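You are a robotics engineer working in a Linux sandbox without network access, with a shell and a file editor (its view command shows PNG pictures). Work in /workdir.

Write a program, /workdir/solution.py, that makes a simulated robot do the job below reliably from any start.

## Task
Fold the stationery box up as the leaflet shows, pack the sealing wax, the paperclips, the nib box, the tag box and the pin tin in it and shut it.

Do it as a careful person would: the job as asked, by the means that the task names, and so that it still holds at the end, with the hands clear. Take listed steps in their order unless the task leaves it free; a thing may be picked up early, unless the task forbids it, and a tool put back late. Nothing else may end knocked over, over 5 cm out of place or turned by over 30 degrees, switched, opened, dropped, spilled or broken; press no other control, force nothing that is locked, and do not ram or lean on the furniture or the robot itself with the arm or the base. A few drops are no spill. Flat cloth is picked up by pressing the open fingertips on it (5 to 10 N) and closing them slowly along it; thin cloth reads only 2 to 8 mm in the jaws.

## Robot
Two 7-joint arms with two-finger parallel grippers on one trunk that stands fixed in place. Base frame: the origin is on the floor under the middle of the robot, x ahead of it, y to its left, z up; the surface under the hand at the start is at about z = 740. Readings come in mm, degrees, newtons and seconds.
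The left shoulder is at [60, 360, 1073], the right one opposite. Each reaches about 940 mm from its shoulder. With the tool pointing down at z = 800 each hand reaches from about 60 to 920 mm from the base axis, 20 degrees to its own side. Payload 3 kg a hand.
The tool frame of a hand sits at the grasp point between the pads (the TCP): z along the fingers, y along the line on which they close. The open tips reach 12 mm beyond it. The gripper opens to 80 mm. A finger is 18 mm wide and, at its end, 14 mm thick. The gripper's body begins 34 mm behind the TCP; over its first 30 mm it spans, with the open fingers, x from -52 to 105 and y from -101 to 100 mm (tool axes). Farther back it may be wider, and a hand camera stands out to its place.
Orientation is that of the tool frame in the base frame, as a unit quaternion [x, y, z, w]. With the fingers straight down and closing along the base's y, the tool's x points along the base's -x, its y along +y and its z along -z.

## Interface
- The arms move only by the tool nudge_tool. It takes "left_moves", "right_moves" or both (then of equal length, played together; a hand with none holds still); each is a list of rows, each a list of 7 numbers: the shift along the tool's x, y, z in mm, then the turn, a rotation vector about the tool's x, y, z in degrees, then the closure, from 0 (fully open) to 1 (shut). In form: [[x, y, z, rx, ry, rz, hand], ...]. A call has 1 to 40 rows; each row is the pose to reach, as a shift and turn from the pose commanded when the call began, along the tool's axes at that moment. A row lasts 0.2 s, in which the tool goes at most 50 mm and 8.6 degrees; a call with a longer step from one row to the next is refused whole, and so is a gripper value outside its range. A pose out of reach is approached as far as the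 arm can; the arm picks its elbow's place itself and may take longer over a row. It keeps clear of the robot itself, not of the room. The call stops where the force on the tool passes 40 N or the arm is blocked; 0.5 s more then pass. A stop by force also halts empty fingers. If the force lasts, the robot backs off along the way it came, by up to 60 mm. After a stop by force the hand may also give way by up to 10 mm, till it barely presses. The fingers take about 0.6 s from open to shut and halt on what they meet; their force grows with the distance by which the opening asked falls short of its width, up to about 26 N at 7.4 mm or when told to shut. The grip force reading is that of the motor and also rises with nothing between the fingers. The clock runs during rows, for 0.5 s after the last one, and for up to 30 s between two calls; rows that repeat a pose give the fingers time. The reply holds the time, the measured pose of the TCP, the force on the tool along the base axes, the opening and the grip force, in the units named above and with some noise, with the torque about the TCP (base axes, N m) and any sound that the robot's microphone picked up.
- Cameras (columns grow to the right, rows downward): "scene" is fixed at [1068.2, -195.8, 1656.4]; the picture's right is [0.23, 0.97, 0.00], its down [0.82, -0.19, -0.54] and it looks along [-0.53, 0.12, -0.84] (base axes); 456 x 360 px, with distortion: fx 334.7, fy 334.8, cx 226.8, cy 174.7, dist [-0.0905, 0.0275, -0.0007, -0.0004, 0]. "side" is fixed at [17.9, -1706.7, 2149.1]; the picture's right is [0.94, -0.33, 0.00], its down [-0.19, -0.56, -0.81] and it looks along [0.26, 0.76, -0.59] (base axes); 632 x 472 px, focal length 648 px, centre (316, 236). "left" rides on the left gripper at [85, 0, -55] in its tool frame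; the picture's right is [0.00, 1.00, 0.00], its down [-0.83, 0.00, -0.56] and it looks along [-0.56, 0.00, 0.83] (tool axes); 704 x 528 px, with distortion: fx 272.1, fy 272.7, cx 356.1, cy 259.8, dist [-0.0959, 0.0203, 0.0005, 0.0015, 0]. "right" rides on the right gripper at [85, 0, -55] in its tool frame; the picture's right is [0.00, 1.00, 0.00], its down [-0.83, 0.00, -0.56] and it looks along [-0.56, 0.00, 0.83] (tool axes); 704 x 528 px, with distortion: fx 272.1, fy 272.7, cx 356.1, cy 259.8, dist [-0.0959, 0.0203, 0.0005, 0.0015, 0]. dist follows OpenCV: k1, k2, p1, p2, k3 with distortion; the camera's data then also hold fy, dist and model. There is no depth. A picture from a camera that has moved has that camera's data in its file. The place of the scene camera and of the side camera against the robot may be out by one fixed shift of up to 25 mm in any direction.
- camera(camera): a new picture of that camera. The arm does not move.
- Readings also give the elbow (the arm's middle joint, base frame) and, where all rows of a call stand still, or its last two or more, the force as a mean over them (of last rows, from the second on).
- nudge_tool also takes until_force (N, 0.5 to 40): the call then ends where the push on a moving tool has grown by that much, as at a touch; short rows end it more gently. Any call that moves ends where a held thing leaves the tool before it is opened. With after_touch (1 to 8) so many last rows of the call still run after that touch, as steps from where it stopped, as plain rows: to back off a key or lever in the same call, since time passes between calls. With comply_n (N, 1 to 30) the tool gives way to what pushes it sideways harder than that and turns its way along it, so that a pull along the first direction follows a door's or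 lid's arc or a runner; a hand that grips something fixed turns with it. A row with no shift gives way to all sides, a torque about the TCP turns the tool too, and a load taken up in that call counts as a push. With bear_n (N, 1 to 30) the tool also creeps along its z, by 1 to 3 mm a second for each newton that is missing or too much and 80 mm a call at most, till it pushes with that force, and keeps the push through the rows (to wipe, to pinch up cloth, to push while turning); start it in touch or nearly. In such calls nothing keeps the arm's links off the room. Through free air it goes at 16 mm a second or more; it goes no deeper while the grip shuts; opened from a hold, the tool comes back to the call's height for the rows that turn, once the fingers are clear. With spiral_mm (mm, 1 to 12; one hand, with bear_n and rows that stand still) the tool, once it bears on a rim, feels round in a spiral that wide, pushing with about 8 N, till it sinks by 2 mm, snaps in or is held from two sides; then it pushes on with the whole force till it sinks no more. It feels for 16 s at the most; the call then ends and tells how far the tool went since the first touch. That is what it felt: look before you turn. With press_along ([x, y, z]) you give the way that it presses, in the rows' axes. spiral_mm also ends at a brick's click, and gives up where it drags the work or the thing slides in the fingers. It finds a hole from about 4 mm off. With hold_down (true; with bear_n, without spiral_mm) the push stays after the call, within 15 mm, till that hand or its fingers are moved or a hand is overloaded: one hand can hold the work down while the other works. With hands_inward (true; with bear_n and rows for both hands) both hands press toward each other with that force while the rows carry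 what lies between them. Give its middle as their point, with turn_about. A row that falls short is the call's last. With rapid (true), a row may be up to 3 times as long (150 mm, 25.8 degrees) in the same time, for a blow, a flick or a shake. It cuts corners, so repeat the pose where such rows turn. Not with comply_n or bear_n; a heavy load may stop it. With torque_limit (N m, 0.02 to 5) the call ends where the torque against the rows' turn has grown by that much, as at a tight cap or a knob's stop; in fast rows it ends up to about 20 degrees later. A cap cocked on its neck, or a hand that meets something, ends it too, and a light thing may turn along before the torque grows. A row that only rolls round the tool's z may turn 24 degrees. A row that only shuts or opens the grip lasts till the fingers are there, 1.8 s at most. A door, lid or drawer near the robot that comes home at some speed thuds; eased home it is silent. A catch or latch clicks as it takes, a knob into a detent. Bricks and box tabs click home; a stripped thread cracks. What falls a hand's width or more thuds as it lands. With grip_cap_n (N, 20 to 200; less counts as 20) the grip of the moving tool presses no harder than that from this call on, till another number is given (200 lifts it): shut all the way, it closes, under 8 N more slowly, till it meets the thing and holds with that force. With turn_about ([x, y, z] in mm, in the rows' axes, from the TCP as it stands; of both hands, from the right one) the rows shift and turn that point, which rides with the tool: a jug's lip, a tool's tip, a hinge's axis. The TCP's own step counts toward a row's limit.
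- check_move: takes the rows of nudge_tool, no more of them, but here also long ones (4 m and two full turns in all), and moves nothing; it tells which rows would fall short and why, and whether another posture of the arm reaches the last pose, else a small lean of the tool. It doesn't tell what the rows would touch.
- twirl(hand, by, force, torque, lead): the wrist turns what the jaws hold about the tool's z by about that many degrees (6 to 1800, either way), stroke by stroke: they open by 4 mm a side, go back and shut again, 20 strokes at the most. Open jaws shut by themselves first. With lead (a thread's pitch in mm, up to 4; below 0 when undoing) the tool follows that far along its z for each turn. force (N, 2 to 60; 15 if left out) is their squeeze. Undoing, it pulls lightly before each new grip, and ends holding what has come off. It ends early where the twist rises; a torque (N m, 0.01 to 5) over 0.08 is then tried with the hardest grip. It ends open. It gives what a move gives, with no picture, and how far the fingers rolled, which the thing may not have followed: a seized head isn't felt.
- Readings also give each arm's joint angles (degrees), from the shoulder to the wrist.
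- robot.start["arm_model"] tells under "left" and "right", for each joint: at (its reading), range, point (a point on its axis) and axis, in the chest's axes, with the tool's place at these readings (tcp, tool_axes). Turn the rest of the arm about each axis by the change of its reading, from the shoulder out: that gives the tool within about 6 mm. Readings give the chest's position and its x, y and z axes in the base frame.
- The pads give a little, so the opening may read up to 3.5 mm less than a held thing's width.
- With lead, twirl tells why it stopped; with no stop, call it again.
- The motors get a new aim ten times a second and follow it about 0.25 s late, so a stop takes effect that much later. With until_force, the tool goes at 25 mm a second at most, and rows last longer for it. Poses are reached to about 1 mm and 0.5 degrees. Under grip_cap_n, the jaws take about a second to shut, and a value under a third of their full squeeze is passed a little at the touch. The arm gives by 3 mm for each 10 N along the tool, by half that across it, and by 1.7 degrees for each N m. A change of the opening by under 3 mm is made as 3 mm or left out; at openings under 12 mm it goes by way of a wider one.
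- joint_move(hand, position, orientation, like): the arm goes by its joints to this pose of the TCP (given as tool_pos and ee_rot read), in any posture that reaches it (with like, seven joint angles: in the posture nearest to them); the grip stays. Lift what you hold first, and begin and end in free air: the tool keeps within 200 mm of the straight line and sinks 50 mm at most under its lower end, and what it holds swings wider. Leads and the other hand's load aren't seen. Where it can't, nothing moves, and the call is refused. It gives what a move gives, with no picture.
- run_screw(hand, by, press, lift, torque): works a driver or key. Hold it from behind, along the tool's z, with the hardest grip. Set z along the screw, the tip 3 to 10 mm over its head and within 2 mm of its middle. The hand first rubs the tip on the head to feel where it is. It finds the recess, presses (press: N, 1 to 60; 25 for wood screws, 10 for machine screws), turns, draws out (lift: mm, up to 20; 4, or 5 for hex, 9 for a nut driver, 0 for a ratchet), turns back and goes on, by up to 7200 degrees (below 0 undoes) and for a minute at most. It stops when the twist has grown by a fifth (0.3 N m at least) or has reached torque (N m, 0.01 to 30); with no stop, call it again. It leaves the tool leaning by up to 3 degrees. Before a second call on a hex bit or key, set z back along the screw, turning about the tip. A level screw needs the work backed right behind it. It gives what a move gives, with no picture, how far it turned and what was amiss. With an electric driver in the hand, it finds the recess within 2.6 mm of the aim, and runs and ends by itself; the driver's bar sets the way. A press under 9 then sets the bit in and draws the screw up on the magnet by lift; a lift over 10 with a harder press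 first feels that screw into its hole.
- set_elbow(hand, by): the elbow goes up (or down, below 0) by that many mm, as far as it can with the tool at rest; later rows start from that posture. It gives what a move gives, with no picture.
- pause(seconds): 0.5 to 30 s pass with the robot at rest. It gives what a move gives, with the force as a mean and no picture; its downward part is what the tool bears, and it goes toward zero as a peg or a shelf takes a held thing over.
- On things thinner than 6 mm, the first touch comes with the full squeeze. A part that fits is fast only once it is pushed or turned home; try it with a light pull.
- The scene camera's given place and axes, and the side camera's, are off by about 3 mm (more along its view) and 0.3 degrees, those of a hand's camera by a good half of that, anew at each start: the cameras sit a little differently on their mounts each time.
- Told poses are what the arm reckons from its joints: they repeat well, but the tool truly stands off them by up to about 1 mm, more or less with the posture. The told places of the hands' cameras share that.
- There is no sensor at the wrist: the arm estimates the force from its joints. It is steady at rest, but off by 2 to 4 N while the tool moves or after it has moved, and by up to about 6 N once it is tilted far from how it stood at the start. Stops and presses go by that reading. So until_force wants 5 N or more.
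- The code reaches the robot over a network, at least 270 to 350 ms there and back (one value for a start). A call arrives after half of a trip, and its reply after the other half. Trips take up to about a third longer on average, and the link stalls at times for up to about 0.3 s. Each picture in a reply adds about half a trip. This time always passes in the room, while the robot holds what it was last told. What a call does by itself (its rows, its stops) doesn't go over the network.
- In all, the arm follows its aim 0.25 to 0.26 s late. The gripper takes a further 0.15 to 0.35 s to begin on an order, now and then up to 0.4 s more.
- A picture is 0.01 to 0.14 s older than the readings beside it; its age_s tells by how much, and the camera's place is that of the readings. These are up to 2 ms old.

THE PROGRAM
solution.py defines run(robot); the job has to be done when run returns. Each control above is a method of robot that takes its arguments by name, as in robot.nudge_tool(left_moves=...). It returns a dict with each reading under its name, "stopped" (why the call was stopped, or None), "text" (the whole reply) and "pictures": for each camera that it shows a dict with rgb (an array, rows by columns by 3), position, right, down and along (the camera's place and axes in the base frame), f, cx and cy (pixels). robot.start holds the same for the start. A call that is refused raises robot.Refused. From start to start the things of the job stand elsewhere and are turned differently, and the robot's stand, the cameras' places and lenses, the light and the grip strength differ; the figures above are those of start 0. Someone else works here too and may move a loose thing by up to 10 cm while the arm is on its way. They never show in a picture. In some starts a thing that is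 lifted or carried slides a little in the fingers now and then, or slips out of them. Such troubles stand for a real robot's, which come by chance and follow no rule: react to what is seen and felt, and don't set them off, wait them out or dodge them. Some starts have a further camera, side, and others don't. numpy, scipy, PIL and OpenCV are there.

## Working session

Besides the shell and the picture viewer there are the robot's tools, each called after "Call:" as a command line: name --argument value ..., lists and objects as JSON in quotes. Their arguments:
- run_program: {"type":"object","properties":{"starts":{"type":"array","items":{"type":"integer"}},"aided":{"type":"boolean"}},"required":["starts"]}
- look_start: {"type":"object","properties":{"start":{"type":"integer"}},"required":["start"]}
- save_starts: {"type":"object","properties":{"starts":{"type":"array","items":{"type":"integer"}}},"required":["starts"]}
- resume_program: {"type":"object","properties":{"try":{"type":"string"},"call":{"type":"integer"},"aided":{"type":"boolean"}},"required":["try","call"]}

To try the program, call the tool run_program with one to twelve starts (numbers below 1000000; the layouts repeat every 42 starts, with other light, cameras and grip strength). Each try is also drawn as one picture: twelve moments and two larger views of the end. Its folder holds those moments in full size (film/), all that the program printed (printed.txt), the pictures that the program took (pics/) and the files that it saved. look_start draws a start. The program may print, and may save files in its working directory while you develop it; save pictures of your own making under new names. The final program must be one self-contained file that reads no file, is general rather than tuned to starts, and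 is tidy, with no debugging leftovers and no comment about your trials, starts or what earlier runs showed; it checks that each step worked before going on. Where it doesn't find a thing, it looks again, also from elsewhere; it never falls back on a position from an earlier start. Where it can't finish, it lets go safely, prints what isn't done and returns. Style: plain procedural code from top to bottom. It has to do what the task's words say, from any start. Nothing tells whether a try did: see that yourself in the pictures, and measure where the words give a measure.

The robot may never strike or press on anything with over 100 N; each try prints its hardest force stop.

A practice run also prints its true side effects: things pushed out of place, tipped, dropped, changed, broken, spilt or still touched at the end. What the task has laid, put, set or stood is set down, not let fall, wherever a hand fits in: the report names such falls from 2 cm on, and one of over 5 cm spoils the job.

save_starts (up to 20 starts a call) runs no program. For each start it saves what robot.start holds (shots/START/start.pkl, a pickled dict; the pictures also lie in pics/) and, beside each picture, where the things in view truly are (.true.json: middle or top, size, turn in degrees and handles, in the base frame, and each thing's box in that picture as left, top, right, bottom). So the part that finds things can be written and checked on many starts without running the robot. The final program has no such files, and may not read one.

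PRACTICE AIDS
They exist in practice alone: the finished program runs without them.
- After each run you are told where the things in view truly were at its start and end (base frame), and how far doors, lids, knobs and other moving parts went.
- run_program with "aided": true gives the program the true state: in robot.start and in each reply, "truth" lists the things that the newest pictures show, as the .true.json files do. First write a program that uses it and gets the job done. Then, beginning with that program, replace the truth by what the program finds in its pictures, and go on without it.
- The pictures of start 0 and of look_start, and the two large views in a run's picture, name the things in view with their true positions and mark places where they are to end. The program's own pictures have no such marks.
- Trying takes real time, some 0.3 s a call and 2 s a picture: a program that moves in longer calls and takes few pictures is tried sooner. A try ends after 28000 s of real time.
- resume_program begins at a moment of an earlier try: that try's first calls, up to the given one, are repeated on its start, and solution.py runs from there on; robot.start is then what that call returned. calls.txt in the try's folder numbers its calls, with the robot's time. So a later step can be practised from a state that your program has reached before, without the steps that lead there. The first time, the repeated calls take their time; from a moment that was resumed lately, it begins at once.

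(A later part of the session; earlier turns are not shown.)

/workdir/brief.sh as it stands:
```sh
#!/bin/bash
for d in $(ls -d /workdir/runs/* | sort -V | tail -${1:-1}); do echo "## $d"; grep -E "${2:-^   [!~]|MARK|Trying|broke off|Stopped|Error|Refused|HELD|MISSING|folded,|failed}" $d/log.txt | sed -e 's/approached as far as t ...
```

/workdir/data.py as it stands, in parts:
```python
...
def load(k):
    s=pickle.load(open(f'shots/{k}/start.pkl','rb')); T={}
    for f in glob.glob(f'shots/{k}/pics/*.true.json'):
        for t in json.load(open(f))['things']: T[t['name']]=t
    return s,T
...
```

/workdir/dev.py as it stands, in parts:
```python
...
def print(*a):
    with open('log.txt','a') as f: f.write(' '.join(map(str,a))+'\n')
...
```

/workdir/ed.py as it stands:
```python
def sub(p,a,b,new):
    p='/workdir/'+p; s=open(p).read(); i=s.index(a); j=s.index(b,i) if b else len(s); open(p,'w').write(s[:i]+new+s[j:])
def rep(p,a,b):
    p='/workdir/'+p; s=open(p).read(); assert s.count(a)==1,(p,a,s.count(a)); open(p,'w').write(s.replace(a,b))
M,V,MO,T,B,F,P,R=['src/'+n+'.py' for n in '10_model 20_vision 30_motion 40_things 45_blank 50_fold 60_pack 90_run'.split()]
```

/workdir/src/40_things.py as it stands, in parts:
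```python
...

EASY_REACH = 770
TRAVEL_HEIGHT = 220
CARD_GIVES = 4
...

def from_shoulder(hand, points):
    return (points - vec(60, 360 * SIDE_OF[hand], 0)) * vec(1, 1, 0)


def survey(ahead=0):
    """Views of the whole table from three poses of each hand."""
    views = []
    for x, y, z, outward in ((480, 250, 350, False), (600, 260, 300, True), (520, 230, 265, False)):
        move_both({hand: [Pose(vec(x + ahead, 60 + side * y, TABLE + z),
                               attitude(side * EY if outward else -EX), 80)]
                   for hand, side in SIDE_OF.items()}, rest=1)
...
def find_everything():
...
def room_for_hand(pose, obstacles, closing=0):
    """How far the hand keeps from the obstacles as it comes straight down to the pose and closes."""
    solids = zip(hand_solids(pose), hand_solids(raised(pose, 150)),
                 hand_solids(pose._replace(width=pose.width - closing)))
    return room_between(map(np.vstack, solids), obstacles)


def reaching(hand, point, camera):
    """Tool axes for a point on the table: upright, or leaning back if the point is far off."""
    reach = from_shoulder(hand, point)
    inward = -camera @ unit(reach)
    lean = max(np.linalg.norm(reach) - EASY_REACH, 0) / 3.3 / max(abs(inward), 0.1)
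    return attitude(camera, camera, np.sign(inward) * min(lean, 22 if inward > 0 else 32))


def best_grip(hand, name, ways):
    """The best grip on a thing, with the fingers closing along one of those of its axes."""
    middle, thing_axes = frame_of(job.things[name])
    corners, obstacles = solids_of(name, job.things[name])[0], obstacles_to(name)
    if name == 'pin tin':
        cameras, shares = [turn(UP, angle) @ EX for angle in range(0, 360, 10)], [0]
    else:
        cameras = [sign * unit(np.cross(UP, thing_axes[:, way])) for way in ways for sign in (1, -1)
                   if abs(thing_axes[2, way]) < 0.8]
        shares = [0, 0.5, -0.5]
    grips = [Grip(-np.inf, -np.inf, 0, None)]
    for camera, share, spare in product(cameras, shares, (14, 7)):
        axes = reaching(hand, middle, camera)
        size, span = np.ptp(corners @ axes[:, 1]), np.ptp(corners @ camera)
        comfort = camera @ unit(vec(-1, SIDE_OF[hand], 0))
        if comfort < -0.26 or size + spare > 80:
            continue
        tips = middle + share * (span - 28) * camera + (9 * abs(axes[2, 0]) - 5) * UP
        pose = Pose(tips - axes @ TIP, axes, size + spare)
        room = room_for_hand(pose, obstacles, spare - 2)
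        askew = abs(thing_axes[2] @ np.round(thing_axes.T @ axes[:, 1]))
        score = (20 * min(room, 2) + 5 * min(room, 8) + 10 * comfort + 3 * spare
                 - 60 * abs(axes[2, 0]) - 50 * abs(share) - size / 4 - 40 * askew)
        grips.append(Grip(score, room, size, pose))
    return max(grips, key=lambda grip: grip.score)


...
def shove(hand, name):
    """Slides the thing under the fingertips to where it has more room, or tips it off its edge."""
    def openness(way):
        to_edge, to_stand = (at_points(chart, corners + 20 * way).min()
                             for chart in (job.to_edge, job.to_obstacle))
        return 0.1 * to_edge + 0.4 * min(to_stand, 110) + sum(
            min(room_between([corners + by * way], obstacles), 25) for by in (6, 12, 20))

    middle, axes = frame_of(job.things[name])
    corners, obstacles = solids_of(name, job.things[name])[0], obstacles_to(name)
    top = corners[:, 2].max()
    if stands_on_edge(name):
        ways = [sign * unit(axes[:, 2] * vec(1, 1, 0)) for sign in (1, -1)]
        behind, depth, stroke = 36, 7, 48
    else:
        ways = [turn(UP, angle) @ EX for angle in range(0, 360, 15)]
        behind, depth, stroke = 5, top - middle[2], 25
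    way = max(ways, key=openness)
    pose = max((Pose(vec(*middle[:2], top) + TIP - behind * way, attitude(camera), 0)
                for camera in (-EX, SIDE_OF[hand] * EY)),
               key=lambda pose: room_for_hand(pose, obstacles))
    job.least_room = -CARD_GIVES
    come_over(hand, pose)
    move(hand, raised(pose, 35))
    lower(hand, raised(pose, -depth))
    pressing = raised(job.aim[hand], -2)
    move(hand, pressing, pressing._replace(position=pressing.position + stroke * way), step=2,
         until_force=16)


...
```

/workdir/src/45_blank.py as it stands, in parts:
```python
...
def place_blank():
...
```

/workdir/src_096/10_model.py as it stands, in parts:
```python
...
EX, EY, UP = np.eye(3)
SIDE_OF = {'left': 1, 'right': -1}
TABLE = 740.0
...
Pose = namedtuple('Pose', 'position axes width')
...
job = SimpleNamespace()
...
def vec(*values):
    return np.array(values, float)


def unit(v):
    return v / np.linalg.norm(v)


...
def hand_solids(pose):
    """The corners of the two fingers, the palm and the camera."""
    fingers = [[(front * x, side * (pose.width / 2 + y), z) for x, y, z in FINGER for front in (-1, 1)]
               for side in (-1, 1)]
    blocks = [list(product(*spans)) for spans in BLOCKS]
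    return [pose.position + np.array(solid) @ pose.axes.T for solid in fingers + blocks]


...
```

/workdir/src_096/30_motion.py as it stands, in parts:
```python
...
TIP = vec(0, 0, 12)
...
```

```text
start 164: the program ran to its end; ended at 1081 s after 455 calls; force stops 0; side effects: none; picture: runs/098_start164/film.png
truly, at the start (base frame, mm): stationery box middle [559.0, 320.0, 741.0], turned 170.0 degrees; sealing wax middle [617.0, -61.0, 749.0], turned 21.0 degrees; stationery box inside top [558.0, 319.0, 743.0], turned 170.0 degrees; paperclips middle [460.0, -64.0, 750.0], turned -83.0 degrees; nib box middle [658.0, 584.0, 749.0], turned -90.0 degrees; tag box middle [456.0, 565.0, 749.0], turned -29.0 degrees; pin tin middle [483.0, -297.0, 750.0], turned -143.0 degrees; stationery box lid flap middle [505.0, 23.0, 741.0], turned to 0.0 degrees (shut 90.0, open 0.0); stationery box lid middle [522.0, 117.0, 741.0], turned to 0.0 degrees (shut 90.0, open 0.0); stationery box left lid wing middle [630.0, 94.0, 741.0], turned to 0.0 degrees (shut 90.0, open 0.0); stationery box right lid wing middle [413.0, 134.0, 741.0], turned to 0.0 degrees (shut 90.0, open 0.0); stationery box right front ear middle [459.0, 447.0, 741.0], turned to -0.0 degrees (shut 90.0, open 0.0); stationery box right side middle [440.0, 342.0, 741.0], turned to 0.0 degrees (shut 90.0, open 0.0); stationery box back wall middle [540.0, 216.0, 741.0], turned to -0.0 degrees (shut 90.0, open 0.0); stationery box right back ear middle [421.0, 238.0, 741.0], turned to 0.0 degrees (shut 90.0, open 0.0); stationery box left back ear middle [659.0, 195.0, 741.0], turned to 0.0 degrees (shut 90.0, open 0.0)
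truly, at the end (base frame, mm): stationery box middle [548.0, 71.0, 741.0], turned 178.0 degrees; stationery box inside top [548.0, 70.0, 743.0], turned 178.0 degrees; paperclips middle [515.0, 113.0, 753.0], turned -2.0 degrees; nib box middle [511.0, 27.0, 752.0], turned 178.0 degrees; tag box middle [592.0, 43.0, 752.0], turned -92.0 degrees; pin tin middle [593.0, 107.0, 753.0], turned -106.0 degrees; stationery box wall top middle [551.0, 150.0, 790.0], turned to 80.0 degrees (shut 90.0, open 0.0); stationery box lid flap middle [551.0, 142.0, 770.0], turned to 87.2 degrees (shut 90.0, open 0.0); stationery box front wall middle [551.0, 153.0, 766.0], turned to 89.5 degrees (shut 90.0, open 0.0); stationery box inner wall middle [551.0, 146.0, 767.0], turned to 99.0 degrees (shut 90.0, open 0.0); stationery box right front ear middle [484.0, 152.0, 766.0], turned to 89.6 degrees (shut 90.0, open 0.0); stationery box left front ear middle [618.0, 147.0, 766.0], turned to 89.6 degrees (shut 90.0, open 0.0); stationery box lid middle [548.0, 64.0, 790.0], turned to 92.4 degrees (shut 90.0, open 0.0); stationery box right lid wing middle [456.0, 70.0, 771.0], turned to 89.6 degrees (shut 90.0, open 0.0); stationery box right side middle [452.0, 75.0, 766.0], turned to 89.8 degrees (shut 90.0, open 0.0); stationery box left lid wing middle [639.0, 64.0, 771.0], turned to 94.2 degrees (shut 90.0, open 0.0)
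truly, parts that move: stationery box lid flap turns from 90 (shut) to 0 (open) degrees: 0 at the start, 0 to 134.5 on the way, 87.2 at the end; stationery box lid turns from 90 (shut) to 0 (open) degrees: 0 at the start, 0 to 92.4 on the way, 92.4 at the end; stationery box left lid wing turns from 90 (shut) to 0 (open) degrees: 0 at the start, 0 to 160.1 on the way, 94.2 at the end; stationery box right lid wing turns from 90 (shut) to 0 (open) degrees: 0 at the start, 0 to 159.6 on the way, 89.6 at the end; stationery box right front ear turns from 90 (shut) to 0 (open) degrees: -0 at the start, -26.1 to 147.4 on the way, 89.6 at the end; stationery box right side turns from 90 (shut) to 0 (open) degrees: 0 at the start, 0 to 147.5 on the way, 89.8 at the end; stationery box back wall turns from 90 (shut) to 0 (open) degrees: -0 at the start, -0.1 to 90.5 on the way, 87.4 at the end; stationery box right back ear turns from 90 (shut) to 0 (open) degrees: 0 at the start, -31.5 to 145.7 on the way, 85.5 at the end

start 165: the program ran to its end; ended at 1154 s after 489 calls; force stops 0; side effects: none; picture: runs/098_start165/film.png
truly, at the start (base frame, mm): stationery box middle [581.0, 169.0, 741.0], turned 20.0 degrees; sealing wax middle [563.0, -108.0, 749.0], turned -8.0 degrees; stationery box inside top [581.0, 171.0, 743.0], turned 20.0 degrees; paperclips middle [676.0, -124.0, 750.0], turned 32.0 degrees; nib box middle [566.0, 621.0, 749.0], turned -13.0 degrees; tag box middle [669.0, 546.0, 749.0], turned 162.0 degrees; pin tin middle [571.0, -193.0, 750.0], turned -45.0 degrees; stationery box lid flap middle [480.0, 454.0, 741.0], turned to 0.0 degrees (shut 90.0, open 0.0); stationery box lid middle [512.0, 363.0, 741.0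], turned to 0.0 degrees (shut 90.0, open 0.0); stationery box left lid wing middle [407.0, 329.0, 741.0], turned to 0.0 degrees (shut 90.0, open 0.0); stationery box right lid wing middle [615.0, 403.0, 741.0], turned to 0.0 degrees (shut 90.0, open 0.0); stationery box inner wall middle [635.0, 18.0, 741.0], turned to 0.0 degrees (shut 90.0, open 0.0); stationery box left front ear middle [504.0, 27.0, 741.0], turned to -0.0 degrees (shut 90.0, open 0.0); stationery box back wall middle [546.0, 269.0, 741.0], turned to -0.0 degrees (shut 90.0, open 0.0); stationery box wall top middle [626.0, 44.0, 741.0], turned to -0.0 degrees (shut 90.0, open 0.0); stationery box left back ear middle [432.0, 228.0, 741.0], turned to 0.0 degrees (shut 90.0, open 0.0)
truly, at the end (base frame, mm): stationery box middle [560.0, -73.0, 741.0], turned 6.0 degrees; sealing wax middle [524.0, -77.0, 752.0], turned 7.0 degrees; stationery box inside top [559.0, -71.0, 743.0], turned 6.0 degrees; paperclips middle [519.0, -29.0, 753.0], turned 6.0 degrees; tag box middle [606.0, -95.0, 752.0], turned 95.0 degrees; pin tin middle [598.0, -25.0, 753.0], turned 11.0 degrees; stationery box wall top middle [568.0, -151.0, 790.0], turned to 80.0 degrees (shut 90.0, open 0.0); stationery box lid flap middle [567.0, -143.0, 771.0], turned to 87.3 degrees (shut 90.0, open 0.0); stationery box front wall middle [568.0, -154.0, 766.0], turned to 89.5 degrees (shut 90.0, open 0.0); stationery box left front ear middle [501.0, -158.0, 766.0], turned to 89.6 degrees (shut 90.0, open 0.0); stationery box inner wall middle [567.0, -147.0, 767.0], turned to 99.1 degrees (shut 90.0, open 0.0); stationery box right front ear middle [635.0, -144.0, 766.0], turned to 89.6 degrees (shut 90.0, open 0.0); stationery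 box lid middle [559.0, -66.0, 790.0], turned to 92.3 degrees (shut 90.0, open 0.0); stationery box left lid wing middle [468.0, -78.0, 771.0], turned to 89.6 degrees (shut 90.0, open 0.0); stationery box left side middle [464.0, -83.0, 766.0], turned to 89.9 degrees (shut 90.0, open 0.0); stationery box right lid wing middle [650.0, -60.0, 771.0], turned to 92.6 degrees (shut 90.0, open 0.0)
truly, parts that move: stationery box lid flap turns from 90 (shut) to 0 (open) degrees: 0 at the start, 0 to 135.5 on the way, 87.3 at the end; stationery box lid turns from 90 (shut) to 0 (open) degrees: 0 at the start, -1.2 to 92.3 on the way, 92.3 at the end; stationery box left lid wing turns from 90 (shut) to 0 (open) degrees: 0 at the start, 0 to 160 on the way, 89.6 at the end; stationery box right lid wing turns from 90 (shut) to 0 (open) degrees: 0 at the start, 0 to 157.3 on the way, 92.6 at the end; stationery box inner wall turns from 90 (shut) to 0 (open) degrees: 0 at the start, -0.4 to 110.8 on the way, 99.1 at the end; stationery box left front ear turns from 90 (shut) to 0 (open) degrees: -0 at the start, -26 to 149.8 on the way, 89.6 at the end; stationery box back wall turns from 90 (shut) to 0 (open) degrees: -0 at the start, -0.1 to 90.5 on the way, 87.3 at the end; stationery box wall top turns from 90 (shut) to 0 (open) degrees: -0 at the start, -0.1 to 98.3 on the way, 80 at the end

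start 166: the program ran to its end; ended at 403 s after 198 calls; force stops 0; side effects: none; picture: runs/098_start166/film.png
truly, at the start (base frame, mm): stationery box middle [678.0, -5.0, 741.0], turned 33.0 degrees; sealing wax middle [658.0, -252.0, 749.0], turned 104.0 degrees; stationery box inside top [677.0, -4.0, 743.0], turned 33.0 degrees; paperclips middle [755.0, -266.0, 750.0], turned 157.0 degrees; nib box middle [626.0, 412.0, 749.0], turned -143.0 degrees; tag box middle [717.0, 535.0, 749.0], turned -70.0 degrees; pin tin middle [898.0, -131.0, 750.0], turned -55.0 degrees; stationery box lid flap middle [511.0, 247.0, 741.0], turned to 0.0 degrees (shut 90.0, open 0.0); stationery box lid middle [564.0, 167.0, 741.0], turned to -0.0 degrees (shut 90.0, open 0.0); stationery box left lid wing middle [470.0, 109.0, 741.0], turned to 0.0 degrees (shut 90.0, open 0.0); stationery box right lid wing middle [655.0, 230.0, 741.0], turned to 0.0 degrees (shut 90.0, open 0.0); stationery box left front ear middle [636.0, -161.0, 741.0], turned to -0.0 degrees (shut 90.0, open 0.0); stationery box back wall middle [619.0, 83.0, 741.0], turned to -0.0 degrees (shut 90.0, open 0.0); stationery box left back ear middle [519.0, 16.0, 741.0], turned to 0.0 degrees (shut 90.0, open 0.0); stationery box left side middle [577.0, -72.0, 741.0], turned to 0.0 degrees (shut 90.0, open 0.0); stationery box right back ear middle [720.0, 149.0, 741.0], turned to 0.0 degrees (shut 90.0, open 0.0)
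truly, at the end (base frame, mm): stationery box middle [678.0, -5.0, 741.0], turned 33.0 degrees; sealing wax middle [750.0, -411.0, 749.0], turned 103.0 degrees; stationery box inside top [677.0, -4.0, 743.0], turned 33.0 degrees; paperclips middle [785.0, -309.0, 750.0], turned 158.0 degrees; nib box middle [626.0, 412.0, 749.0], turned -143.0 degrees; tag box middle [717.0, 535.0, 749.0], turned -70.0 degrees; pin tin middle [898.0, -131.0, 750.0], turned -55.0 degrees; stationery box lid flap middle [511.0, 247.0, 741.0], turned to 0.0 degrees (shut 90.0, open 0.0); stationery box lid middle [564.0, 167.0, 741.0], turned to -0.0 degrees (shut 90.0, open 0.0); stationery box right lid wing middle [655.0, 230.0, 741.0], turned to 0.0 degrees (shut 90.0, open 0.0); stationery box left front ear middle [636.0, -161.0, 741.0], turned to -0.0 degrees (shut 90.0, open 0.0); stationery box left lid wing middle [470.0, 109.0, 741.0], turned to 0.0 degrees (shut 90.0, open 0.0); stationery box left side middle [577.0, -72.0, 741.0], turned to 0.0 degrees (shut 90.0, open 0.0); stationery box back wall middle [619.0, 83.0, 741.0], turned to -0.0 degrees (shut 90.0, open 0.0); stationery box right back ear middle [720.0, 149.0, 741.0], turned to 0.0 degrees (shut 90.0, open 0.0); stationery box left back ear middle [519.0, 16.0, 741.0], turned to 0.0 degrees (shut 90.0, open 0.0)
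truly, parts that move: stationery box lid flap turns from 90 (shut) to 0 (open) degrees: 0 at the start, 0 to 0 on the way, 0 at the end; stationery box lid turns from 90 (shut) to 0 (open) degrees: -0 at the start, -0 to -0 on the way, -0 at the end; stationery box left lid wing turns from 90 (shut) to 0 (open) degrees: 0 at the start, 0 to 0 on the way, 0 at the end; stationery box right lid wing turns from 90 (shut) to 0 (open) degrees: 0 at the start, 0 to 0 on the way, 0 at the end; stationery box left front ear turns from 90 (shut) to 0 (open) degrees: -0 at the start, -0 to -0 on the way, -0 at the end; stationery box back wall turns from 90 (shut) to 0 (open) degrees: -0 at the start, -0 to -0 on the way, -0 at the end; stationery box left back ear turns from 90 (shut) to 0 (open) degrees: 0 at the start, 0 to 0 on the way, 0 at the end; stationery box left side turns from 90 (shut) to 0 (open) degrees: 0 at the start, 0 to 0 on the way, 0 at the end

start 167: the program ran to its end; ended at 1104 s after 472 calls; force stops 0; side effects: none; picture: runs/098_start167/film.png
truly, at the start (base frame, mm): stationery box middle [609.0, 134.0, 741.0], turned 33.0 degrees; sealing wax middle [605.0, -112.0, 749.0], turned 175.0 degrees; stationery box inside top [609.0, 135.0, 743.0], turned 33.0 degrees; paperclips middle [722.0, -248.0, 750.0], turned -2.0 degrees; nib box middle [733.0, 405.0, 749.0], turned -106.0 degrees; tag box middle [572.0, 518.0, 749.0], turned -72.0 degrees; pin tin middle [579.0, -299.0, 750.0], turned 105.0 degrees; stationery box back wall middle [551.0, 222.0, 741.0], turned to -0.0 degrees (shut 90.0, open 0.0); stationery box left front ear middle [568.0, -22.0, 741.0], turned to -0.0 degrees (shut 90.0, open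 0.0); stationery box lid middle [496.0, 306.0, 741.0], turned to -0.0 degrees (shut 90.0, open 0.0); stationery box right back ear middle [653.0, 288.0, 741.0], turned to 0.0 degrees (shut 90.0, open 0.0); stationery box right lid wing middle [587.0, 369.0, 741.0], turned to 0.0 degrees (shut 90.0, open 0.0); stationery box left back ear middle [451.0, 156.0, 741.0], turned to 0.0 degrees (shut 90.0, open 0.0); stationery box left lid wing middle [402.0, 248.0, 741.0], turned to 0.0 degrees (shut 90.0, open 0.0); stationery box inner wall middle [697.0, 0.0, 741.0], turned to -0.0 degrees (shut 90.0, open 0.0); stationery box right side middle [710.0, 200.0, 741.0], turned to 0.0 degrees (shut 90.0, open 0.0)
truly, at the end (base frame, mm): stationery box middle [579.0, -72.0, 741.0], turned 1.0 degrees; sealing wax middle [543.0, -74.0, 752.0], turned -179.0 degrees; stationery box inside top [579.0, -71.0, 743.0], turned 1.0 degrees; paperclips middle [544.0, -26.0, 753.0], turned 0.0 degrees; nib box middle [542.0, -116.0, 752.0], turned -179.0 degrees; tag box middle [623.0, -98.0, 752.0], turned -89.0 degrees; pin tin middle [621.0, -31.0, 753.0], turned 155.0 degrees; stationery box wall top middle [580.0, -151.0, 790.0], turned to 80.0 degrees (shut 90.0, open 0.0); stationery box left front ear middle [513.0, -152.0, 766.0], turned to 89.6 degrees (shut 90.0, open 0.0); stationery box lid flap middle [580.0, -142.0, 770.0], turned to 87.2 degrees (shut 90.0, open 0.0); stationery box front wall middle [580.0, -154.0, 766.0], turned to 89.5 degrees (shut 90.0, open 0.0); stationery box inner wall middle [580.0, -147.0, 767.0], turned to 99.0 degrees (shut 90.0, open 0.0); stationery box lid middle [579.0, -65.0, 790.0], turned to 92.5 degrees (shut 90.0, open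 0.0); stationery box right front ear middle [647.0, -150.0, 766.0], turned to 89.6 degrees (shut 90.0, open 0.0); stationery box left lid wing middle [487.0, -69.0, 771.0], turned to 90.0 degrees (shut 90.0, open 0.0); stationery box left side middle [482.0, -74.0, 766.0], turned to 90.0 degrees (shut 90.0, open 0.0)
truly, parts that move: stationery box back wall turns from 90 (shut) to 0 (open) degrees: -0 at the start, -0.3 to 90.5 on the way, 87.4 at the end; stationery box left front ear turns from 90 (shut) to 0 (open) degrees: -0 at the start, -27.3 to 146.3 on the way, 89.6 at the end; stationery box lid turns from 90 (shut) to 0 (open) degrees: -0 at the start, -0 to 92.5 on the way, 92.5 at the end; stationery box right back ear turns from 90 (shut) to 0 (open) degrees: 0 at the start, -37.1 to 147.7 on the way, 86.7 at the end; stationery box right lid wing turns from 90 (shut) to 0 (open) degrees: 0 at the start, 0 to 158.4 on the way, 93.3 at the end; stationery box left back ear turns from 90 (shut) to 0 (open) degrees: 0 at the start, -32.4 to 148.4 on the way, 86.2 at the end; stationery box left lid wing turns from 90 (shut) to 0 (open) degrees: 0 at the start, 0 to 156.8 on the way, 90 at the end; stationery box inner wall turns from 90 (shut) to 0 (open) degrees: -0 at the start, -0.4 to 109.5 on the way, 99 at the end

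start 195: the program ran to its end; ended at 1268 s after 560 calls; force stops 0; side effects: none; picture: runs/098_start195/film.png
truly, at the start (base frame, mm): stationery box middle [626.0, 100.0, 741.0], turned 15.0 degrees; sealing wax middle [694.0, -182.0, 749.0], turned -9.0 degrees; stationery box inside top [626.0, 102.0, 743.0], turned 15.0 degrees; paperclips middle [813.0, -211.0, 750.0], turned 41.0 degrees; nib box middle [529.0, 474.0, 749.0], turned 44.0 degrees; tag box middle [802.0, 449.0, 749.0], turned -159.0 degrees; pin tin middle [640.0, -337.0, 750.0], turned -80.0 degrees; stationery box back wall middle [599.0, 202.0, 741.0], turned to -0.0 degrees (shut 90.0, open 0.0); stationery box lid middle [573.0, 299.0, 741.0], turned to 0.0 degrees (shut 90.0, open 0.0); stationery box left lid wing middle [466.0, 274.0, 741.0], turned to 0.0 degrees (shut 90.0, open 0.0); stationery box left back ear middle [483.0, 171.0, 741.0], turned to 0.0 degrees (shut 90.0, open 0.0); stationery box right lid wing middle [679.0, 331.0, 741.0], turned to 0.0 degrees (shut 90.0, open 0.0); stationery box right back ear middle [716.0, 233.0, 741.0], turned to 0.0 degrees (shut 90.0, open 0.0); stationery box lid flap middle [548.0, 392.0, 741.0], turned to 0.0 degrees (shut 90.0, open 0.0); stationery box inner wall middle [668.0, -54.0, 741.0], turned to 0.0 degrees (shut 90.0, open 0.0); stationery box left side middle [510.0, 69.0, 741.0], turned to 0.0 degrees (shut 90.0, open 0.0)
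truly, at the end (base frame, mm): stationery box middle [601.0, -78.0, 741.0], turned 5.0 degrees; sealing wax middle [564.0, -81.0, 752.0], turned 4.0 degrees; stationery box inside top [601.0, -76.0, 743.0], turned 5.0 degrees; paperclips middle [565.0, -35.0, 753.0], turned 4.0 degrees; nib box middle [567.0, -124.0, 752.0], turned 4.0 degrees; tag box middle [647.0, -97.0, 752.0], turned 94.0 degrees; pin tin middle [642.0, -32.0, 753.0], turned -5.0 degrees; stationery box wall top middle [607.0, -156.0, 790.0], turned to 79.9 degrees (shut 90.0, open 0.0); stationery box left front ear middle [540.0, -162.0, 766.0], turned to 89.6 degrees (shut 90.0, open 0.0); stationery box lid flap middle [607.0, -148.0, 777.0], turned to 88.8 degrees (shut 90.0, open 0.0); stationery box front wall middle [608.0, -160.0, 766.0], turned to 89.5 degrees (shut 90.0, open 0.0); stationery box inner wall middle [607.0, -153.0, 767.0], turned to 99.1 degrees (shut 90.0, open 0.0); stationery box lid middle [601.0, -71.0, 793.0], turned to 90.3 degrees (shut 90.0, open 0.0); stationery box left lid wing middle [509.0, -82.0, 774.0], turned to 89.7 degrees (shut 90.0, open 0.0); stationery box left side middle [505.0, -86.0, 766.0], turned to 90.0 degrees (shut 90.0, open 0.0); stationery box right front ear middle [675.0, -151.0, 766.0], turned to 89.6 degrees (shut 90.0, open 0.0)
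truly, parts that move: stationery box back wall turns from 90 (shut) to 0 (open) degrees: -0 at the start, -0.1 to 90.5 on the way, 87.2 at the end; stationery box lid turns from 90 (shut) to 0 (open) degrees: 0 at the start, 0 to 92 on the way, 90.3 at the end; stationery box left lid wing turns from 90 (shut) to 0 (open) degrees: 0 at the start, 0 to 160.9 on the way, 89.7 at the end; stationery box left back ear turns from 90 (shut) to 0 (open) degrees: 0 at the start, -30.1 to 146 on the way, 86 at the end; stationery box right lid wing turns from 90 (shut) to 0 (open) degrees: 0 at the start, 0 to 157.9 on the way, 92.9 at the end; stationery box right back ear turns from 90 (shut) to 0 (open) degrees: 0 at the start, -44.3 to 148 on the way, 86.7 at the end; stationery box lid flap turns from 90 (shut) to 0 (open) degrees: 0 at the start, 0 to 137.2 on the way, 88.8 at the end; stationery box inner wall turns from 90 (shut) to 0 (open) degrees: 0 at the start, -0.5 to 111.4 on the way, 99.1 at the end

start 132: the program ran to its end; ended at 1229 s after 499 calls; force stops 0; side effects: none; picture: runs/098_start132/film.png
truly, at the start (base frame, mm): stationery box middle [654.0, 146.0, 741.0], turned -159.0 degrees; sealing wax middle [588.0, -294.0, 749.0], turned -66.0 degrees; stationery box inside top [655.0, 144.0, 743.0], turned -159.0 degrees; paperclips middle [820.0, -366.0, 750.0], turned -163.0 degrees; nib box middle [656.0, 498.0, 749.0], turned -22.0 degrees; tag box middle [718.0, 400.0, 749.0], turned 35.0 degrees; pin tin middle [682.0, -270.0, 750.0], turned 119.0 degrees; stationery box right lid wing middle [626.0, -89.0, 741.0], turned to 0.0 degrees (shut 90.0, open 0.0); stationery box lid flap middle [763.0, -136.0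, 741.0], turned to 0.0 degrees (shut 90.0, open 0.0); stationery box right front ear middle [503.0, 202.0, 741.0], turned to -0.0 degrees (shut 90.0, open 0.0); stationery box lid middle [728.0, -47.0, 741.0], turned to 0.0 degrees (shut 90.0, open 0.0); stationery box right back ear middle [580.0, 4.0, 741.0], turned to 0.0 degrees (shut 90.0, open 0.0); stationery box inner wall middle [596.0, 295.0, 741.0], turned to 0.0 degrees (shut 90.0, open 0.0); stationery box wall top middle [606.0, 270.0, 741.0], turned to -0.0 degrees (shut 90.0, open 0.0); stationery box front wall middle [616.0, 244.0, 741.0], turned to -0.0 degrees (shut 90.0, open 0.0); stationery box right side middle [541.0, 102.0, 741.0], turned to 0.0 degrees (shut 90.0, open 0.0)
truly, at the end (base frame, mm): stationery box middle [646.0, 68.0, 741.0], turned -178.0 degrees; sealing wax middle [608.0, 63.0, 752.0], turned -179.0 degrees; stationery box inside top [646.0, 67.0, 743.0], turned -178.0 degrees; nib box middle [611.0, 20.0, 752.0], turned 2.0 degrees; tag box middle [692.0, 41.0, 752.0], turned -88.0 degrees; pin tin middle [689.0, 108.0, 753.0], turned 161.0 degrees; stationery box wall top middle [644.0, 147.0, 790.0], turned to 80.0 degrees (shut 90.0, open 0.0); stationery box right front ear middle [577.0, 145.0, 766.0], turned to 89.6 degrees (shut 90.0, open 0.0); stationery box lid flap middle [644.0, 139.0, 773.0], turned to 88.0 degrees (shut 90.0, open 0.0); stationery box front wall middle [644.0, 150.0, 766.0], turned to 89.5 degrees (shut 90.0, open 0.0); stationery box inner wall middle [644.0, 143.0, 767.0], turned to 99.0 degrees (shut 90.0, open 0.0); stationery box right lid wing middle [554.0, 62.0, 773.0], turned to 89.6 degrees (shut 90.0, open 0.0); stationery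 box right side middle [550.0, 65.0, 766.0], turned to 89.8 degrees (shut 90.0, open 0.0); stationery box lid middle [647.0, 61.0, 791.0], turned to 91.5 degrees (shut 90.0, open 0.0); stationery box left front ear middle [711.0, 149.0, 766.0], turned to 89.6 degrees (shut 90.0, open 0.0); stationery box right back ear middle [579.0, -12.0, 766.0], turned to 89.4 degrees (shut 90.0, open 0.0)
truly, parts that move: stationery box right lid wing turns from 90 (shut) to 0 (open) degrees: 0 at the start, 0 to 158.2 on the way, 89.6 at the end; stationery box lid flap turns from 90 (shut) to 0 (open) degrees: 0 at the start, 0 to 136.8 on the way, 88 at the end; stationery box right front ear turns from 90 (shut) to 0 (open) degrees: -0 at the start, -27 to 146.1 on the way, 89.6 at the end; stationery box lid turns from 90 (shut) to 0 (open) degrees: 0 at the start, 0 to 92 on the way, 91.5 at the end; stationery box right back ear turns from 90 (shut) to 0 (open) degrees: 0 at the start, -30.9 to 145.7 on the way, 89.4 at the end; stationery box inner wall turns from 90 (shut) to 0 (open) degrees: 0 at the start, -0.5 to 109 on the way, 99 at the end; stationery box wall top turns from 90 (shut) to 0 (open) degrees: -0 at the start, -0.2 to 97.4 on the way, 80 at the end; stationery box front wall turns from 90 (shut) to 0 (open) degrees: -0 at the start, -0 to 90.5 on the way, 89.5 at the end

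start 136: the program ran to its end; ended at 1063 s after 443 calls; force stops 0; side effects: none; picture: runs/098_start136/film.png
truly, at the start (base frame, mm): stationery box middle [576.0, 35.0, 741.0], turned -10.0 degrees; sealing wax middle [648.0, -474.0, 749.0], turned -16.0 degrees; stationery box inside top [577.0, 37.0, 743.0], turned -10.0 degrees; paperclips middle [670.0, -295.0, 750.0], turned -76.0 degrees; nib box middle [550.0, 429.0, 749.0], turned 76.0 degrees; tag box middle [752.0, 432.0, 749.0], turned -151.0 degrees; pin tin middle [546.0, -209.0, 750.0], turned -68.0 degrees; stationery box inner wall middle [549.0, -123.0, 741.0], turned to 0.0 degrees (shut 90.0, open 0.0); stationery box wall top middle [554.0, -96.0, 741.0], turned to -0.0 degrees (shut 90.0, open 0.0); stationery box front wall middle [558.0, -69.0, 741.0], turned to -0.0 degrees (shut 90.0, open 0.0); stationery box left front ear middle [439.0, -50.0, 741.0], turned to -0.0 degrees (shut 90.0, open 0.0); stationery box left lid wing middle [503.0, 260.0, 741.0], turned to 0.0 degrees (shut 90.0, open 0.0); stationery box right front ear middle [677.0, -92.0, 741.0], turned to -0.0 degrees (shut 90.0, open 0.0); stationery box left back ear middle [476.0, 159.0, 741.0], turned to 0.0 degrees (shut 90.0, open 0.0); stationery box left side middle [458.0, 56.0, 741.0], turned to 0.0 degrees (shut 90.0, open 0.0); stationery box lid middle [612.0, 238.0, 741.0], turned to 0.0 degrees (shut 90.0, open 0.0)
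truly, at the end (base frame, mm): stationery box middle [582.0, -69.0, 741.0], turned -3.0 degrees; sealing wax middle [546.0, -67.0, 752.0], turned -3.0 degrees; stationery box inside top [582.0, -67.0, 743.0], turned -3.0 degrees; paperclips middle [552.0, -23.0, 753.0], turned -2.0 degrees; nib box middle [544.0, -111.0, 752.0], turned -4.0 degrees; tag box middle [625.0, -96.0, 752.0], turned 87.0 degrees; pin tin middle [628.0, -29.0, 753.0], turned -32.0 degrees; stationery box wall top middle [578.0, -147.0, 790.0], turned to 80.0 degrees (shut 90.0, open 0.0); stationery box lid flap middle [579.0, -139.0, 773.0], turned to 88.0 degrees (shut 90.0, open 0.0); stationery box front wall middle [578.0, -151.0, 766.0], turned to 89.5 degrees (shut 90.0, open 0.0); stationery box left front ear middle [511.0, -144.0, 766.0], turned to 89.6 degrees (shut 90.0, open 0.0); stationery box inner wall middle [579.0, -144.0, 767.0], turned to 99.0 degrees (shut 90.0, open 0.0); stationery box right front ear middle [646.0, -151.0, 766.0], turned to 89.6 degrees (shut 90.0, open 0.0); stationery box lid middle [583.0, -62.0, 791.0], turned to 91.5 degrees (shut 90.0, open 0.0); stationery box left lid wing middle [491.0, -61.0, 773.0], turned to 89.9 degrees (shut 90.0, open 0.0); stationery box left side middle [486.0, -64.0, 766.0], turned to 89.9 degrees (shut 90.0, open 0.0)
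truly, parts that move: stationery box inner wall turns from 90 (shut) to 0 (open) degrees: 0 at the start, -0.4 to 109.5 on the way, 99 at the end; stationery box wall top turns from 90 (shut) to 0 (open) degrees: -0 at the start, -0.1 to 97.6 on the way, 80 at the end; stationery box front wall turns from 90 (shut) to 0 (open) degrees: -0 at the start, -0 to 90.5 on the way, 89.5 at the end; stationery box left front ear turns from 90 (shut) to 0 (open) degrees: -0 at the start, -25.4 to 144.4 on the way, 89.6 at the end; stationery box left lid wing turns from 90 (shut) to 0 (open) degrees: 0 at the start, 0 to 158 on the way, 89.9 at the end; stationery box right front ear turns from 90 (shut) to 0 (open) degrees: -0 at the start, -38.1 to 149.5 on the way, 89.6 at the end; stationery box left back ear turns from 90 (shut) to 0 (open) degrees: 0 at the start, -27.9 to 145.5 on the way, 85.9 at the end; stationery box left side turns from 90 (shut) to 0 (open) degrees: 0 at the start, 0 to 146.7 on the way, 89.9 at the end
```

```bash
cd /workdir; ./brief.sh 10 '^   ! .*(leant|limit|blocked)|broke off|Stopped|Error|failed|The box is' | cut -c1-160 | uniq -c | grep -v '^ *1 $'; grep -A16 -m1 "DO.*pin tin" runs/098_start166/log.txt | cut -c1-330; grep "^DO" runs/098_start166/log.txt | tail -4; grep -A3 -m1 '^49 ' runs/098_start166/joints.txt;  grep "^DO" runs/098_start195/log.txt
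```

```text
      1 ## /workdir/runs/098_start132
      1 A step broke off: the nib box has moved.
      1 The box is folded, packed and shut.
      1 ## /workdir/runs/098_start136
      1 A step broke off: the pin tin has moved.
      1 The box is folded, packed and shut.
      1 ## /workdir/runs/098_start161
      1 The box is folded, packed and shut.
      1 ## /workdir/runs/098_start162
      1 A step broke off: stopped in row 12 (left hand): the held thing left the tool
      1 A step broke off: stopped in row 17 (right hand): the held thing left the tool
      1 The box is folded, packed and shut.
      1 ## /workdir/runs/098_start163
      1 A step broke off: the tag box has moved.
      1 The box is folded, packed and shut.
      1 ## /workdir/runs/098_start164
      1 The box is folded, packed and shut.
      1 ## /workdir/runs/098_start165
      1 A step broke off: the nib box has moved.
      1 The box is folded, packed and shut.
      1 ## /workdir/runs/098_start166
     14 A step broke off: out of reach.
      1 Stopped, because there is no room to fold the box. Not done: placing the blank, folding the box, packing it, shutting it.
      1 ## /workdir/runs/098_start167
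      1 The box is folded, packed and shut.
      1 ## /workdir/runs/098_start195
      1 The box is folded, packed and shut.
DO 48 put_aside right pin tin [114.3 -227.3 10.0]
  49 101s pick>come_over |l [14.0 273.3 253.0] F[ 1  3 -1] w80 |r [113.9 -227.6 208.8] F[ 1 -1  0] w80 | 
  51 104s put_aside>pick |r [114.6 -226.1 64.2] F[0 0 2] w58 | 
  53 106s put_aside>pick |r [113.8 -226.0 60.6] F[-1 -1  2] w58 | 
   ! 53 ['right hand out of reach, approached as far as the arm can: row 1 (row 1: the arm is stretched; short by 4.0 mm and 3.0 degrees)']
  54 108s pick>wait |l [14.0 273.2 253.0] F[ 0  2 -1] w80 |r [113.6 -225.9 60.3] F[ 0 -1  2] w58 | 
A step broke off: out of reach.
  55 112s _>look_down |l [14.3 272.7 252.8] F[0 2 0] w80 |r [-3.5 -201.6 207.7] F[0 0 1] w80 | 
  57 115s _>look_down |l [49.3 325.1 252.6] F[ 3  0 -1] w80 |r [27.3 -79.3 207.6] F[-1  0  1] w80 | 
  59 118s _>look_down |l [14.7 272.9 253.2] F[0 1 0] w80 |r [-46.2 -299.9 207.9] F[0 1 1] w80 | 
SEEN 60 pin tin [113.9 -226.4 10.0] yaw168 tilt0 err[0.6 -0.4 0.0 0.0] 2.0s
MARK 60 118s down [11  4  0] [ 8 -3  2]
DO 60 put_aside right pin tin [113.9 -226.4 10.0]
  61 124s pick>come_over |l [14.7 272.7 253.2] F[0 0 0] w80 |r [113.3 -226.3 208.7] F[ 0 -1  0] w80 | 
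  63 127s put_aside>pick |r [114.8 -226.8 62.7] F[1 0 1] w58 | 
  65 129s put_aside>pick |r [113.5 -226.3 55.3] F[1 1 2] w58 | 
   ! 65 ['right hand out of reach, approached as far as the arm can: row 2 (row 2: the arm is stretched; short by 5.0 mm and 0.0 degrees)']
DO 156 put_aside right pin tin [114.3 -226.5 10.0]
DO 168 put_aside right pin tin [114.3 -226.2 10.0]
DO 178 put_aside right pin tin [114.2 -226.4 10.0]
DO 188 put_aside right pin tin [114.7 -226.7 10.0]
49 [[11.5, -3.9, 3.6, 133.6, 0.3, 50.3, 14.9], [11.4, 64.7, 5.0, 38.9, 6.4, 57.1, -29.7], [118.0, 342.9, 1394.0], [373.2, -290.2, 1134.0], [539.5, 230.2, 1005.0], [895.9, -135.2, 959.9]]
51 [[11.5, -3.9, 3.6, 133.6, 0.3, 50.3, 14.9], [11.8, 80.9, 5.8, 30.7, 6.3, 49.1, -31.5], [118.0, 342.9, 1394.0], [376.0, -285.1, 1042.1], [539.6, 230.1, 1005.0], [895.6, -133.7, 815.3]]
53 [[11.5, -3.9, 3.6, 133.6, 0.3, 50.2, 14.9], [11.7, 84.0, 6.5, 25.4, 6.1, 51.5, -34.3], [118.0, 342.9, 1394.0], [374.1, -285.1, 1024.9], [539.6, 230.2, 1005.0], [894.9, -134.2, 811.7]]
54 [[11.5, -3.9, 3.6, 133.6, 0.3, 50.3, 14.9], [11.7, 84.0, 6.5, 25.5, 6.1, 51.5, -34.3], [118.0, 342.9, 1394.0], [374.1, -285.1, 1024.9], [539.6, 230.1, 1005.0], [894.7, -134.2, 811.4]]
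DO 10 put_aside right pin tin [-99.2 -428.7 10.0]
DO 29 put_aside right sealing wax [-7.0 -291.6 9.0]
DO 189 put_aside right paperclips [199.4 -157.5 10.0]
DO 416 put_aside left tag box [254.7 506.1 9.0]
DO 435 pack left tag box [231.2 549.6 9.0]
DO 454 pack right pin tin [73.9 -276.4 10.0]
DO 473 pack right sealing wax [154.5 -336.9 9.0]
DO 492 pack left nib box [-15.2 554.4 9.0]
DO 511 pack right paperclips [162.8 -216.0 10.0]
```

```bash
cd /workdir && python3 - <<'E'
from ed import *
rep(T,'''def from_shoulder(hand, points):
    return (points - vec(60, 360 * SIDE_OF[hand], 0)) * vec(1, 1, 0)
''','''def from_shoulder(hand, points):
    return (points - SHOULDERS[hand]) * vec(1, 1, 0)


def within_reach(hand, pose):
    """Whether the arm reaches the pose with the palm and the camera clear of the table."""
    wrist = (pose.position - SHOULDERS[hand]) @ pose.axes - vec(0, 0, 210)
    stretch = np.hypot(np.hypot(*wrist[:2]) - 88, wrist[2])
    return stretch < 712 and np.vstack(hand_solids(pose)[2:])[:, 2].min() > TABLE + 14
''')
rep(T,"EASY_REACH = 770\n","SHOULDERS = {hand: vec(60, 360 * side, 1073) for hand, side in SIDE_OF.items()}\nEASY_REACH = 770\n")
rep(T,"min(lean, 22 if inward > 0 else 32)","min(lean, 34)")
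rep(T,'''        room = room_for_hand(pose, obstacles, spare - 2)
''','''        if not within_reach(hand, pose):
            continue
        room = room_for_hand(pose, obstacles, spare - 2)
''')
rep(T,'''        return 0.1 * to_edge + 0.4 * min(to_stand, 110) + sum(''','''        reach = np.linalg.norm(from_shoulder(hand, middle + 20 * way))
        return 0.1 * to_edge + 0.4 * min(to_stand, 110) - max(reach, EASY_REACH) + sum(''')
sub(T,"    pose = max((Pose(vec(*middle[:2], top)","    job.least_room = -CARD_GIVES\n    come_over","""    cameras = -unit(from_shoulder(hand, middle)), -EX, SIDE_OF[hand] * EY
    poses = [Pose(vec(*middle[:2], top + 9 * abs(tool[2, 0])) - tool @ TIP - behind * way, tool, 0)
             for tool in (reaching(hand, middle, camera) for camera in cameras)]
    pose = max(poses, key=lambda pose: (within_reach(hand, pose), room_for_hand(pose, obstacles)))
""")
rep(T,"""        behind, depth, stroke = 5, top - middle[2], 25""","""        far_off = np.linalg.norm(from_shoulder(hand, middle)) > EASY_REACH
        behind, depth, stroke = -4 if far_off else 5, top - middle[2], 25""")
rep(T,"to where it has more room, or tips","to where it is easier to grip, or tips")
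E
./build.py; sed -n '/^def shove/,/^def handle/p' src/40_things.py
cat > to.py <<'E'
from data import *
exec(''.join(open(f).read() for f in sorted(glob.glob('src/*.py'))))
d='runs/098_start166'; S=pickle.load(open(d+'/states.pkl','rb'))
st=S[48]; vars(job).update({k:(np.float64(v) if isinstance(v,np.ndarray) and v.dtype==np.float16 else v) for k,v in st.items()})
def come_over(h,p): print('   shove',p.position.round(),np.degrees(np.arccos(-p.axes[2,2])).round(),p.axes[:,0].round(1),within_reach(h,p)); job.aim[h]=p
def move(h,*p,**k):
    if len(p)>1: print('     way',(p[1].position-p[0].position).round())
lower=lambda *a:0
for x in (925,910,898,880,860,840,800):
    job.things['pin tin']['x']=x; g=best_grip('right','pin tin',(0,1,2)); print(x,round(max(g.room,-99)),g.pose and (np.degrees(np.arccos(-g.pose.axes[2,2])).round(),g.pose.axes[:,0].round(1)))
    if g.room<-4: shove('right','pin tin')
E
python3 to.py; grep -h "^   ~.*free" runs/09[4678]*/log.txt | python3 -c "
import sys,re,numpy as np
for l in sys.stdin:
    a,b=[np.array(x.split(),float) for x in re.findall(r'\[(.*?)\]',l)]
    if np.linalg.norm((a-b)[:2])>25 and a[2]<11: print(b[:2],(a-b)[:2],round(np.hypot(a[0]-60,abs(a[1])-360)),end='; ')
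"
```

```text
def shove(hand, name):
    """Slides the thing under the fingertips to where it is easier to grip, or tips it off its edge."""
    def openness(way):
        to_edge, to_stand = (at_points(chart, corners + 20 * way).min()
                             for chart in (job.to_edge, job.to_obstacle))
        reach = np.linalg.norm(from_shoulder(hand, middle + 20 * way))
        return 0.1 * to_edge + 0.4 * min(to_stand, 110) - max(reach, EASY_REACH) + sum(
            min(room_between([corners + by * way], obstacles), 25) for by in (6, 12, 20))

    middle, axes = frame_of(job.things[name])
    corners, obstacles = solids_of(name, job.things[name])[0], obstacles_to(name)
    top = corners[:, 2].max()
    if stands_on_edge(name):
        ways = [sign * unit(axes[:, 2] * vec(1, 1, 0)) for sign in (1, -1)]
        behind, depth, stroke = 36, 7, 48
    else:
        ways = [turn(UP, angle) @ EX for angle in range(0, 360, 15)]
        far_off = np.linalg.norm(from_shoulder(hand, middle)) > EASY_REACH
        behind, depth, stroke = -4 if far_off else 5, top - middle[2], 25
    way = max(ways, key=openness)
    cameras = -unit(from_shoulder(hand, middle)), -EX, SIDE_OF[hand] * EY
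    poses = [Pose(vec(*middle[:2], top + 9 * abs(tool[2, 0])) - tool @ TIP - behind * way, tool, 0)
             for tool in (reaching(hand, middle, camera) for camera in cameras)]
    pose = max(poses, key=lambda pose: (within_reach(hand, pose), room_for_hand(pose, obstacles)))
    job.least_room = -CARD_GIVES
    come_over(hand, pose)
    move(hand, raised(pose, 35))
    lower(hand, raised(pose, -depth))
    pressing = raised(job.aim[hand], -2)
    move(hand, pressing, pressing._replace(position=pressing.position + stroke * way), step=2,
         until_force=16)


def handle(hand, name, busy, place=None):
925 -99 None
   shove [ 915. -135.  775.] 34.0 [-0.8 -0.2 -0.6] False
     way [-24.  -6.   0.]
910 -99 None
   shove [ 900. -135.  775.] 33.0 [-0.8 -0.2 -0.5] True
     way [-24.  -6.   0.]
898 -99 None
   shove [ 888. -134.  775.] 30.0 [-0.8 -0.2 -0.5] True
     way [-24.  -6.   0.]
880 70 (np.float64(25.0), array([-0.9, -0.3, -0.4]))
860 52 (np.float64(19.0), array([-0.8, -0.5, -0.3]))
840 61 (np.float64(13.0), array([-0.8, -0.5, -0.2]))
800 61 (np.float64(1.0), array([-0.8, -0.6, -0. ]))
[540. 356.] [91.  9.] 571; [ 632. -432.] [-70. -58.] 519; [ 617. -224.] [-84.  19.] 498; [679. -73.] [-33. -55.] 630; [535. 356.] [43. 45.] 520; [478. 353.] [-17.  70.] 406; [ 591. -209.] [-64.  16.] 496; [656. 498.] [-23.  39.] 600; [633. 537.] [-22.  39.] 592; [ 479. -340.] [ -7. -85.] 417; [557. 291.] [-77.   3.] 425; 
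```

```bash
cd /workdir && python3 - <<'E'
from ed import *
rep(T,"""        far_off = np.linalg.norm(from_shoulder(hand, middle)) > EASY_REACH
        behind, depth, stroke = -4 if far_off else 5, top - middle[2], 25""","""        behind, depth, stroke = 5, top - middle[2], 25""")
E
python3 to.py | head -9; cat > m_place.py <<'E'
def main():
    find_everything(); place_blank()
E
./build.py main=m_place.py
```

```text
925 -99 None
   shove [ 930. -137.  775.] 34.0 [ 0.  -0.8 -0.6] False
     way [-24.  -6.   0.]
910 -99 None
   shove [ 908. -132.  775.] 33.0 [-0.8 -0.2 -0.5] True
     way [-24.  -6.   0.]
898 -99 None
   shove [ 897. -132.  775.] 30.0 [-0.8 -0.2 -0.5] True
     way [-24.  -6.   0.]
```

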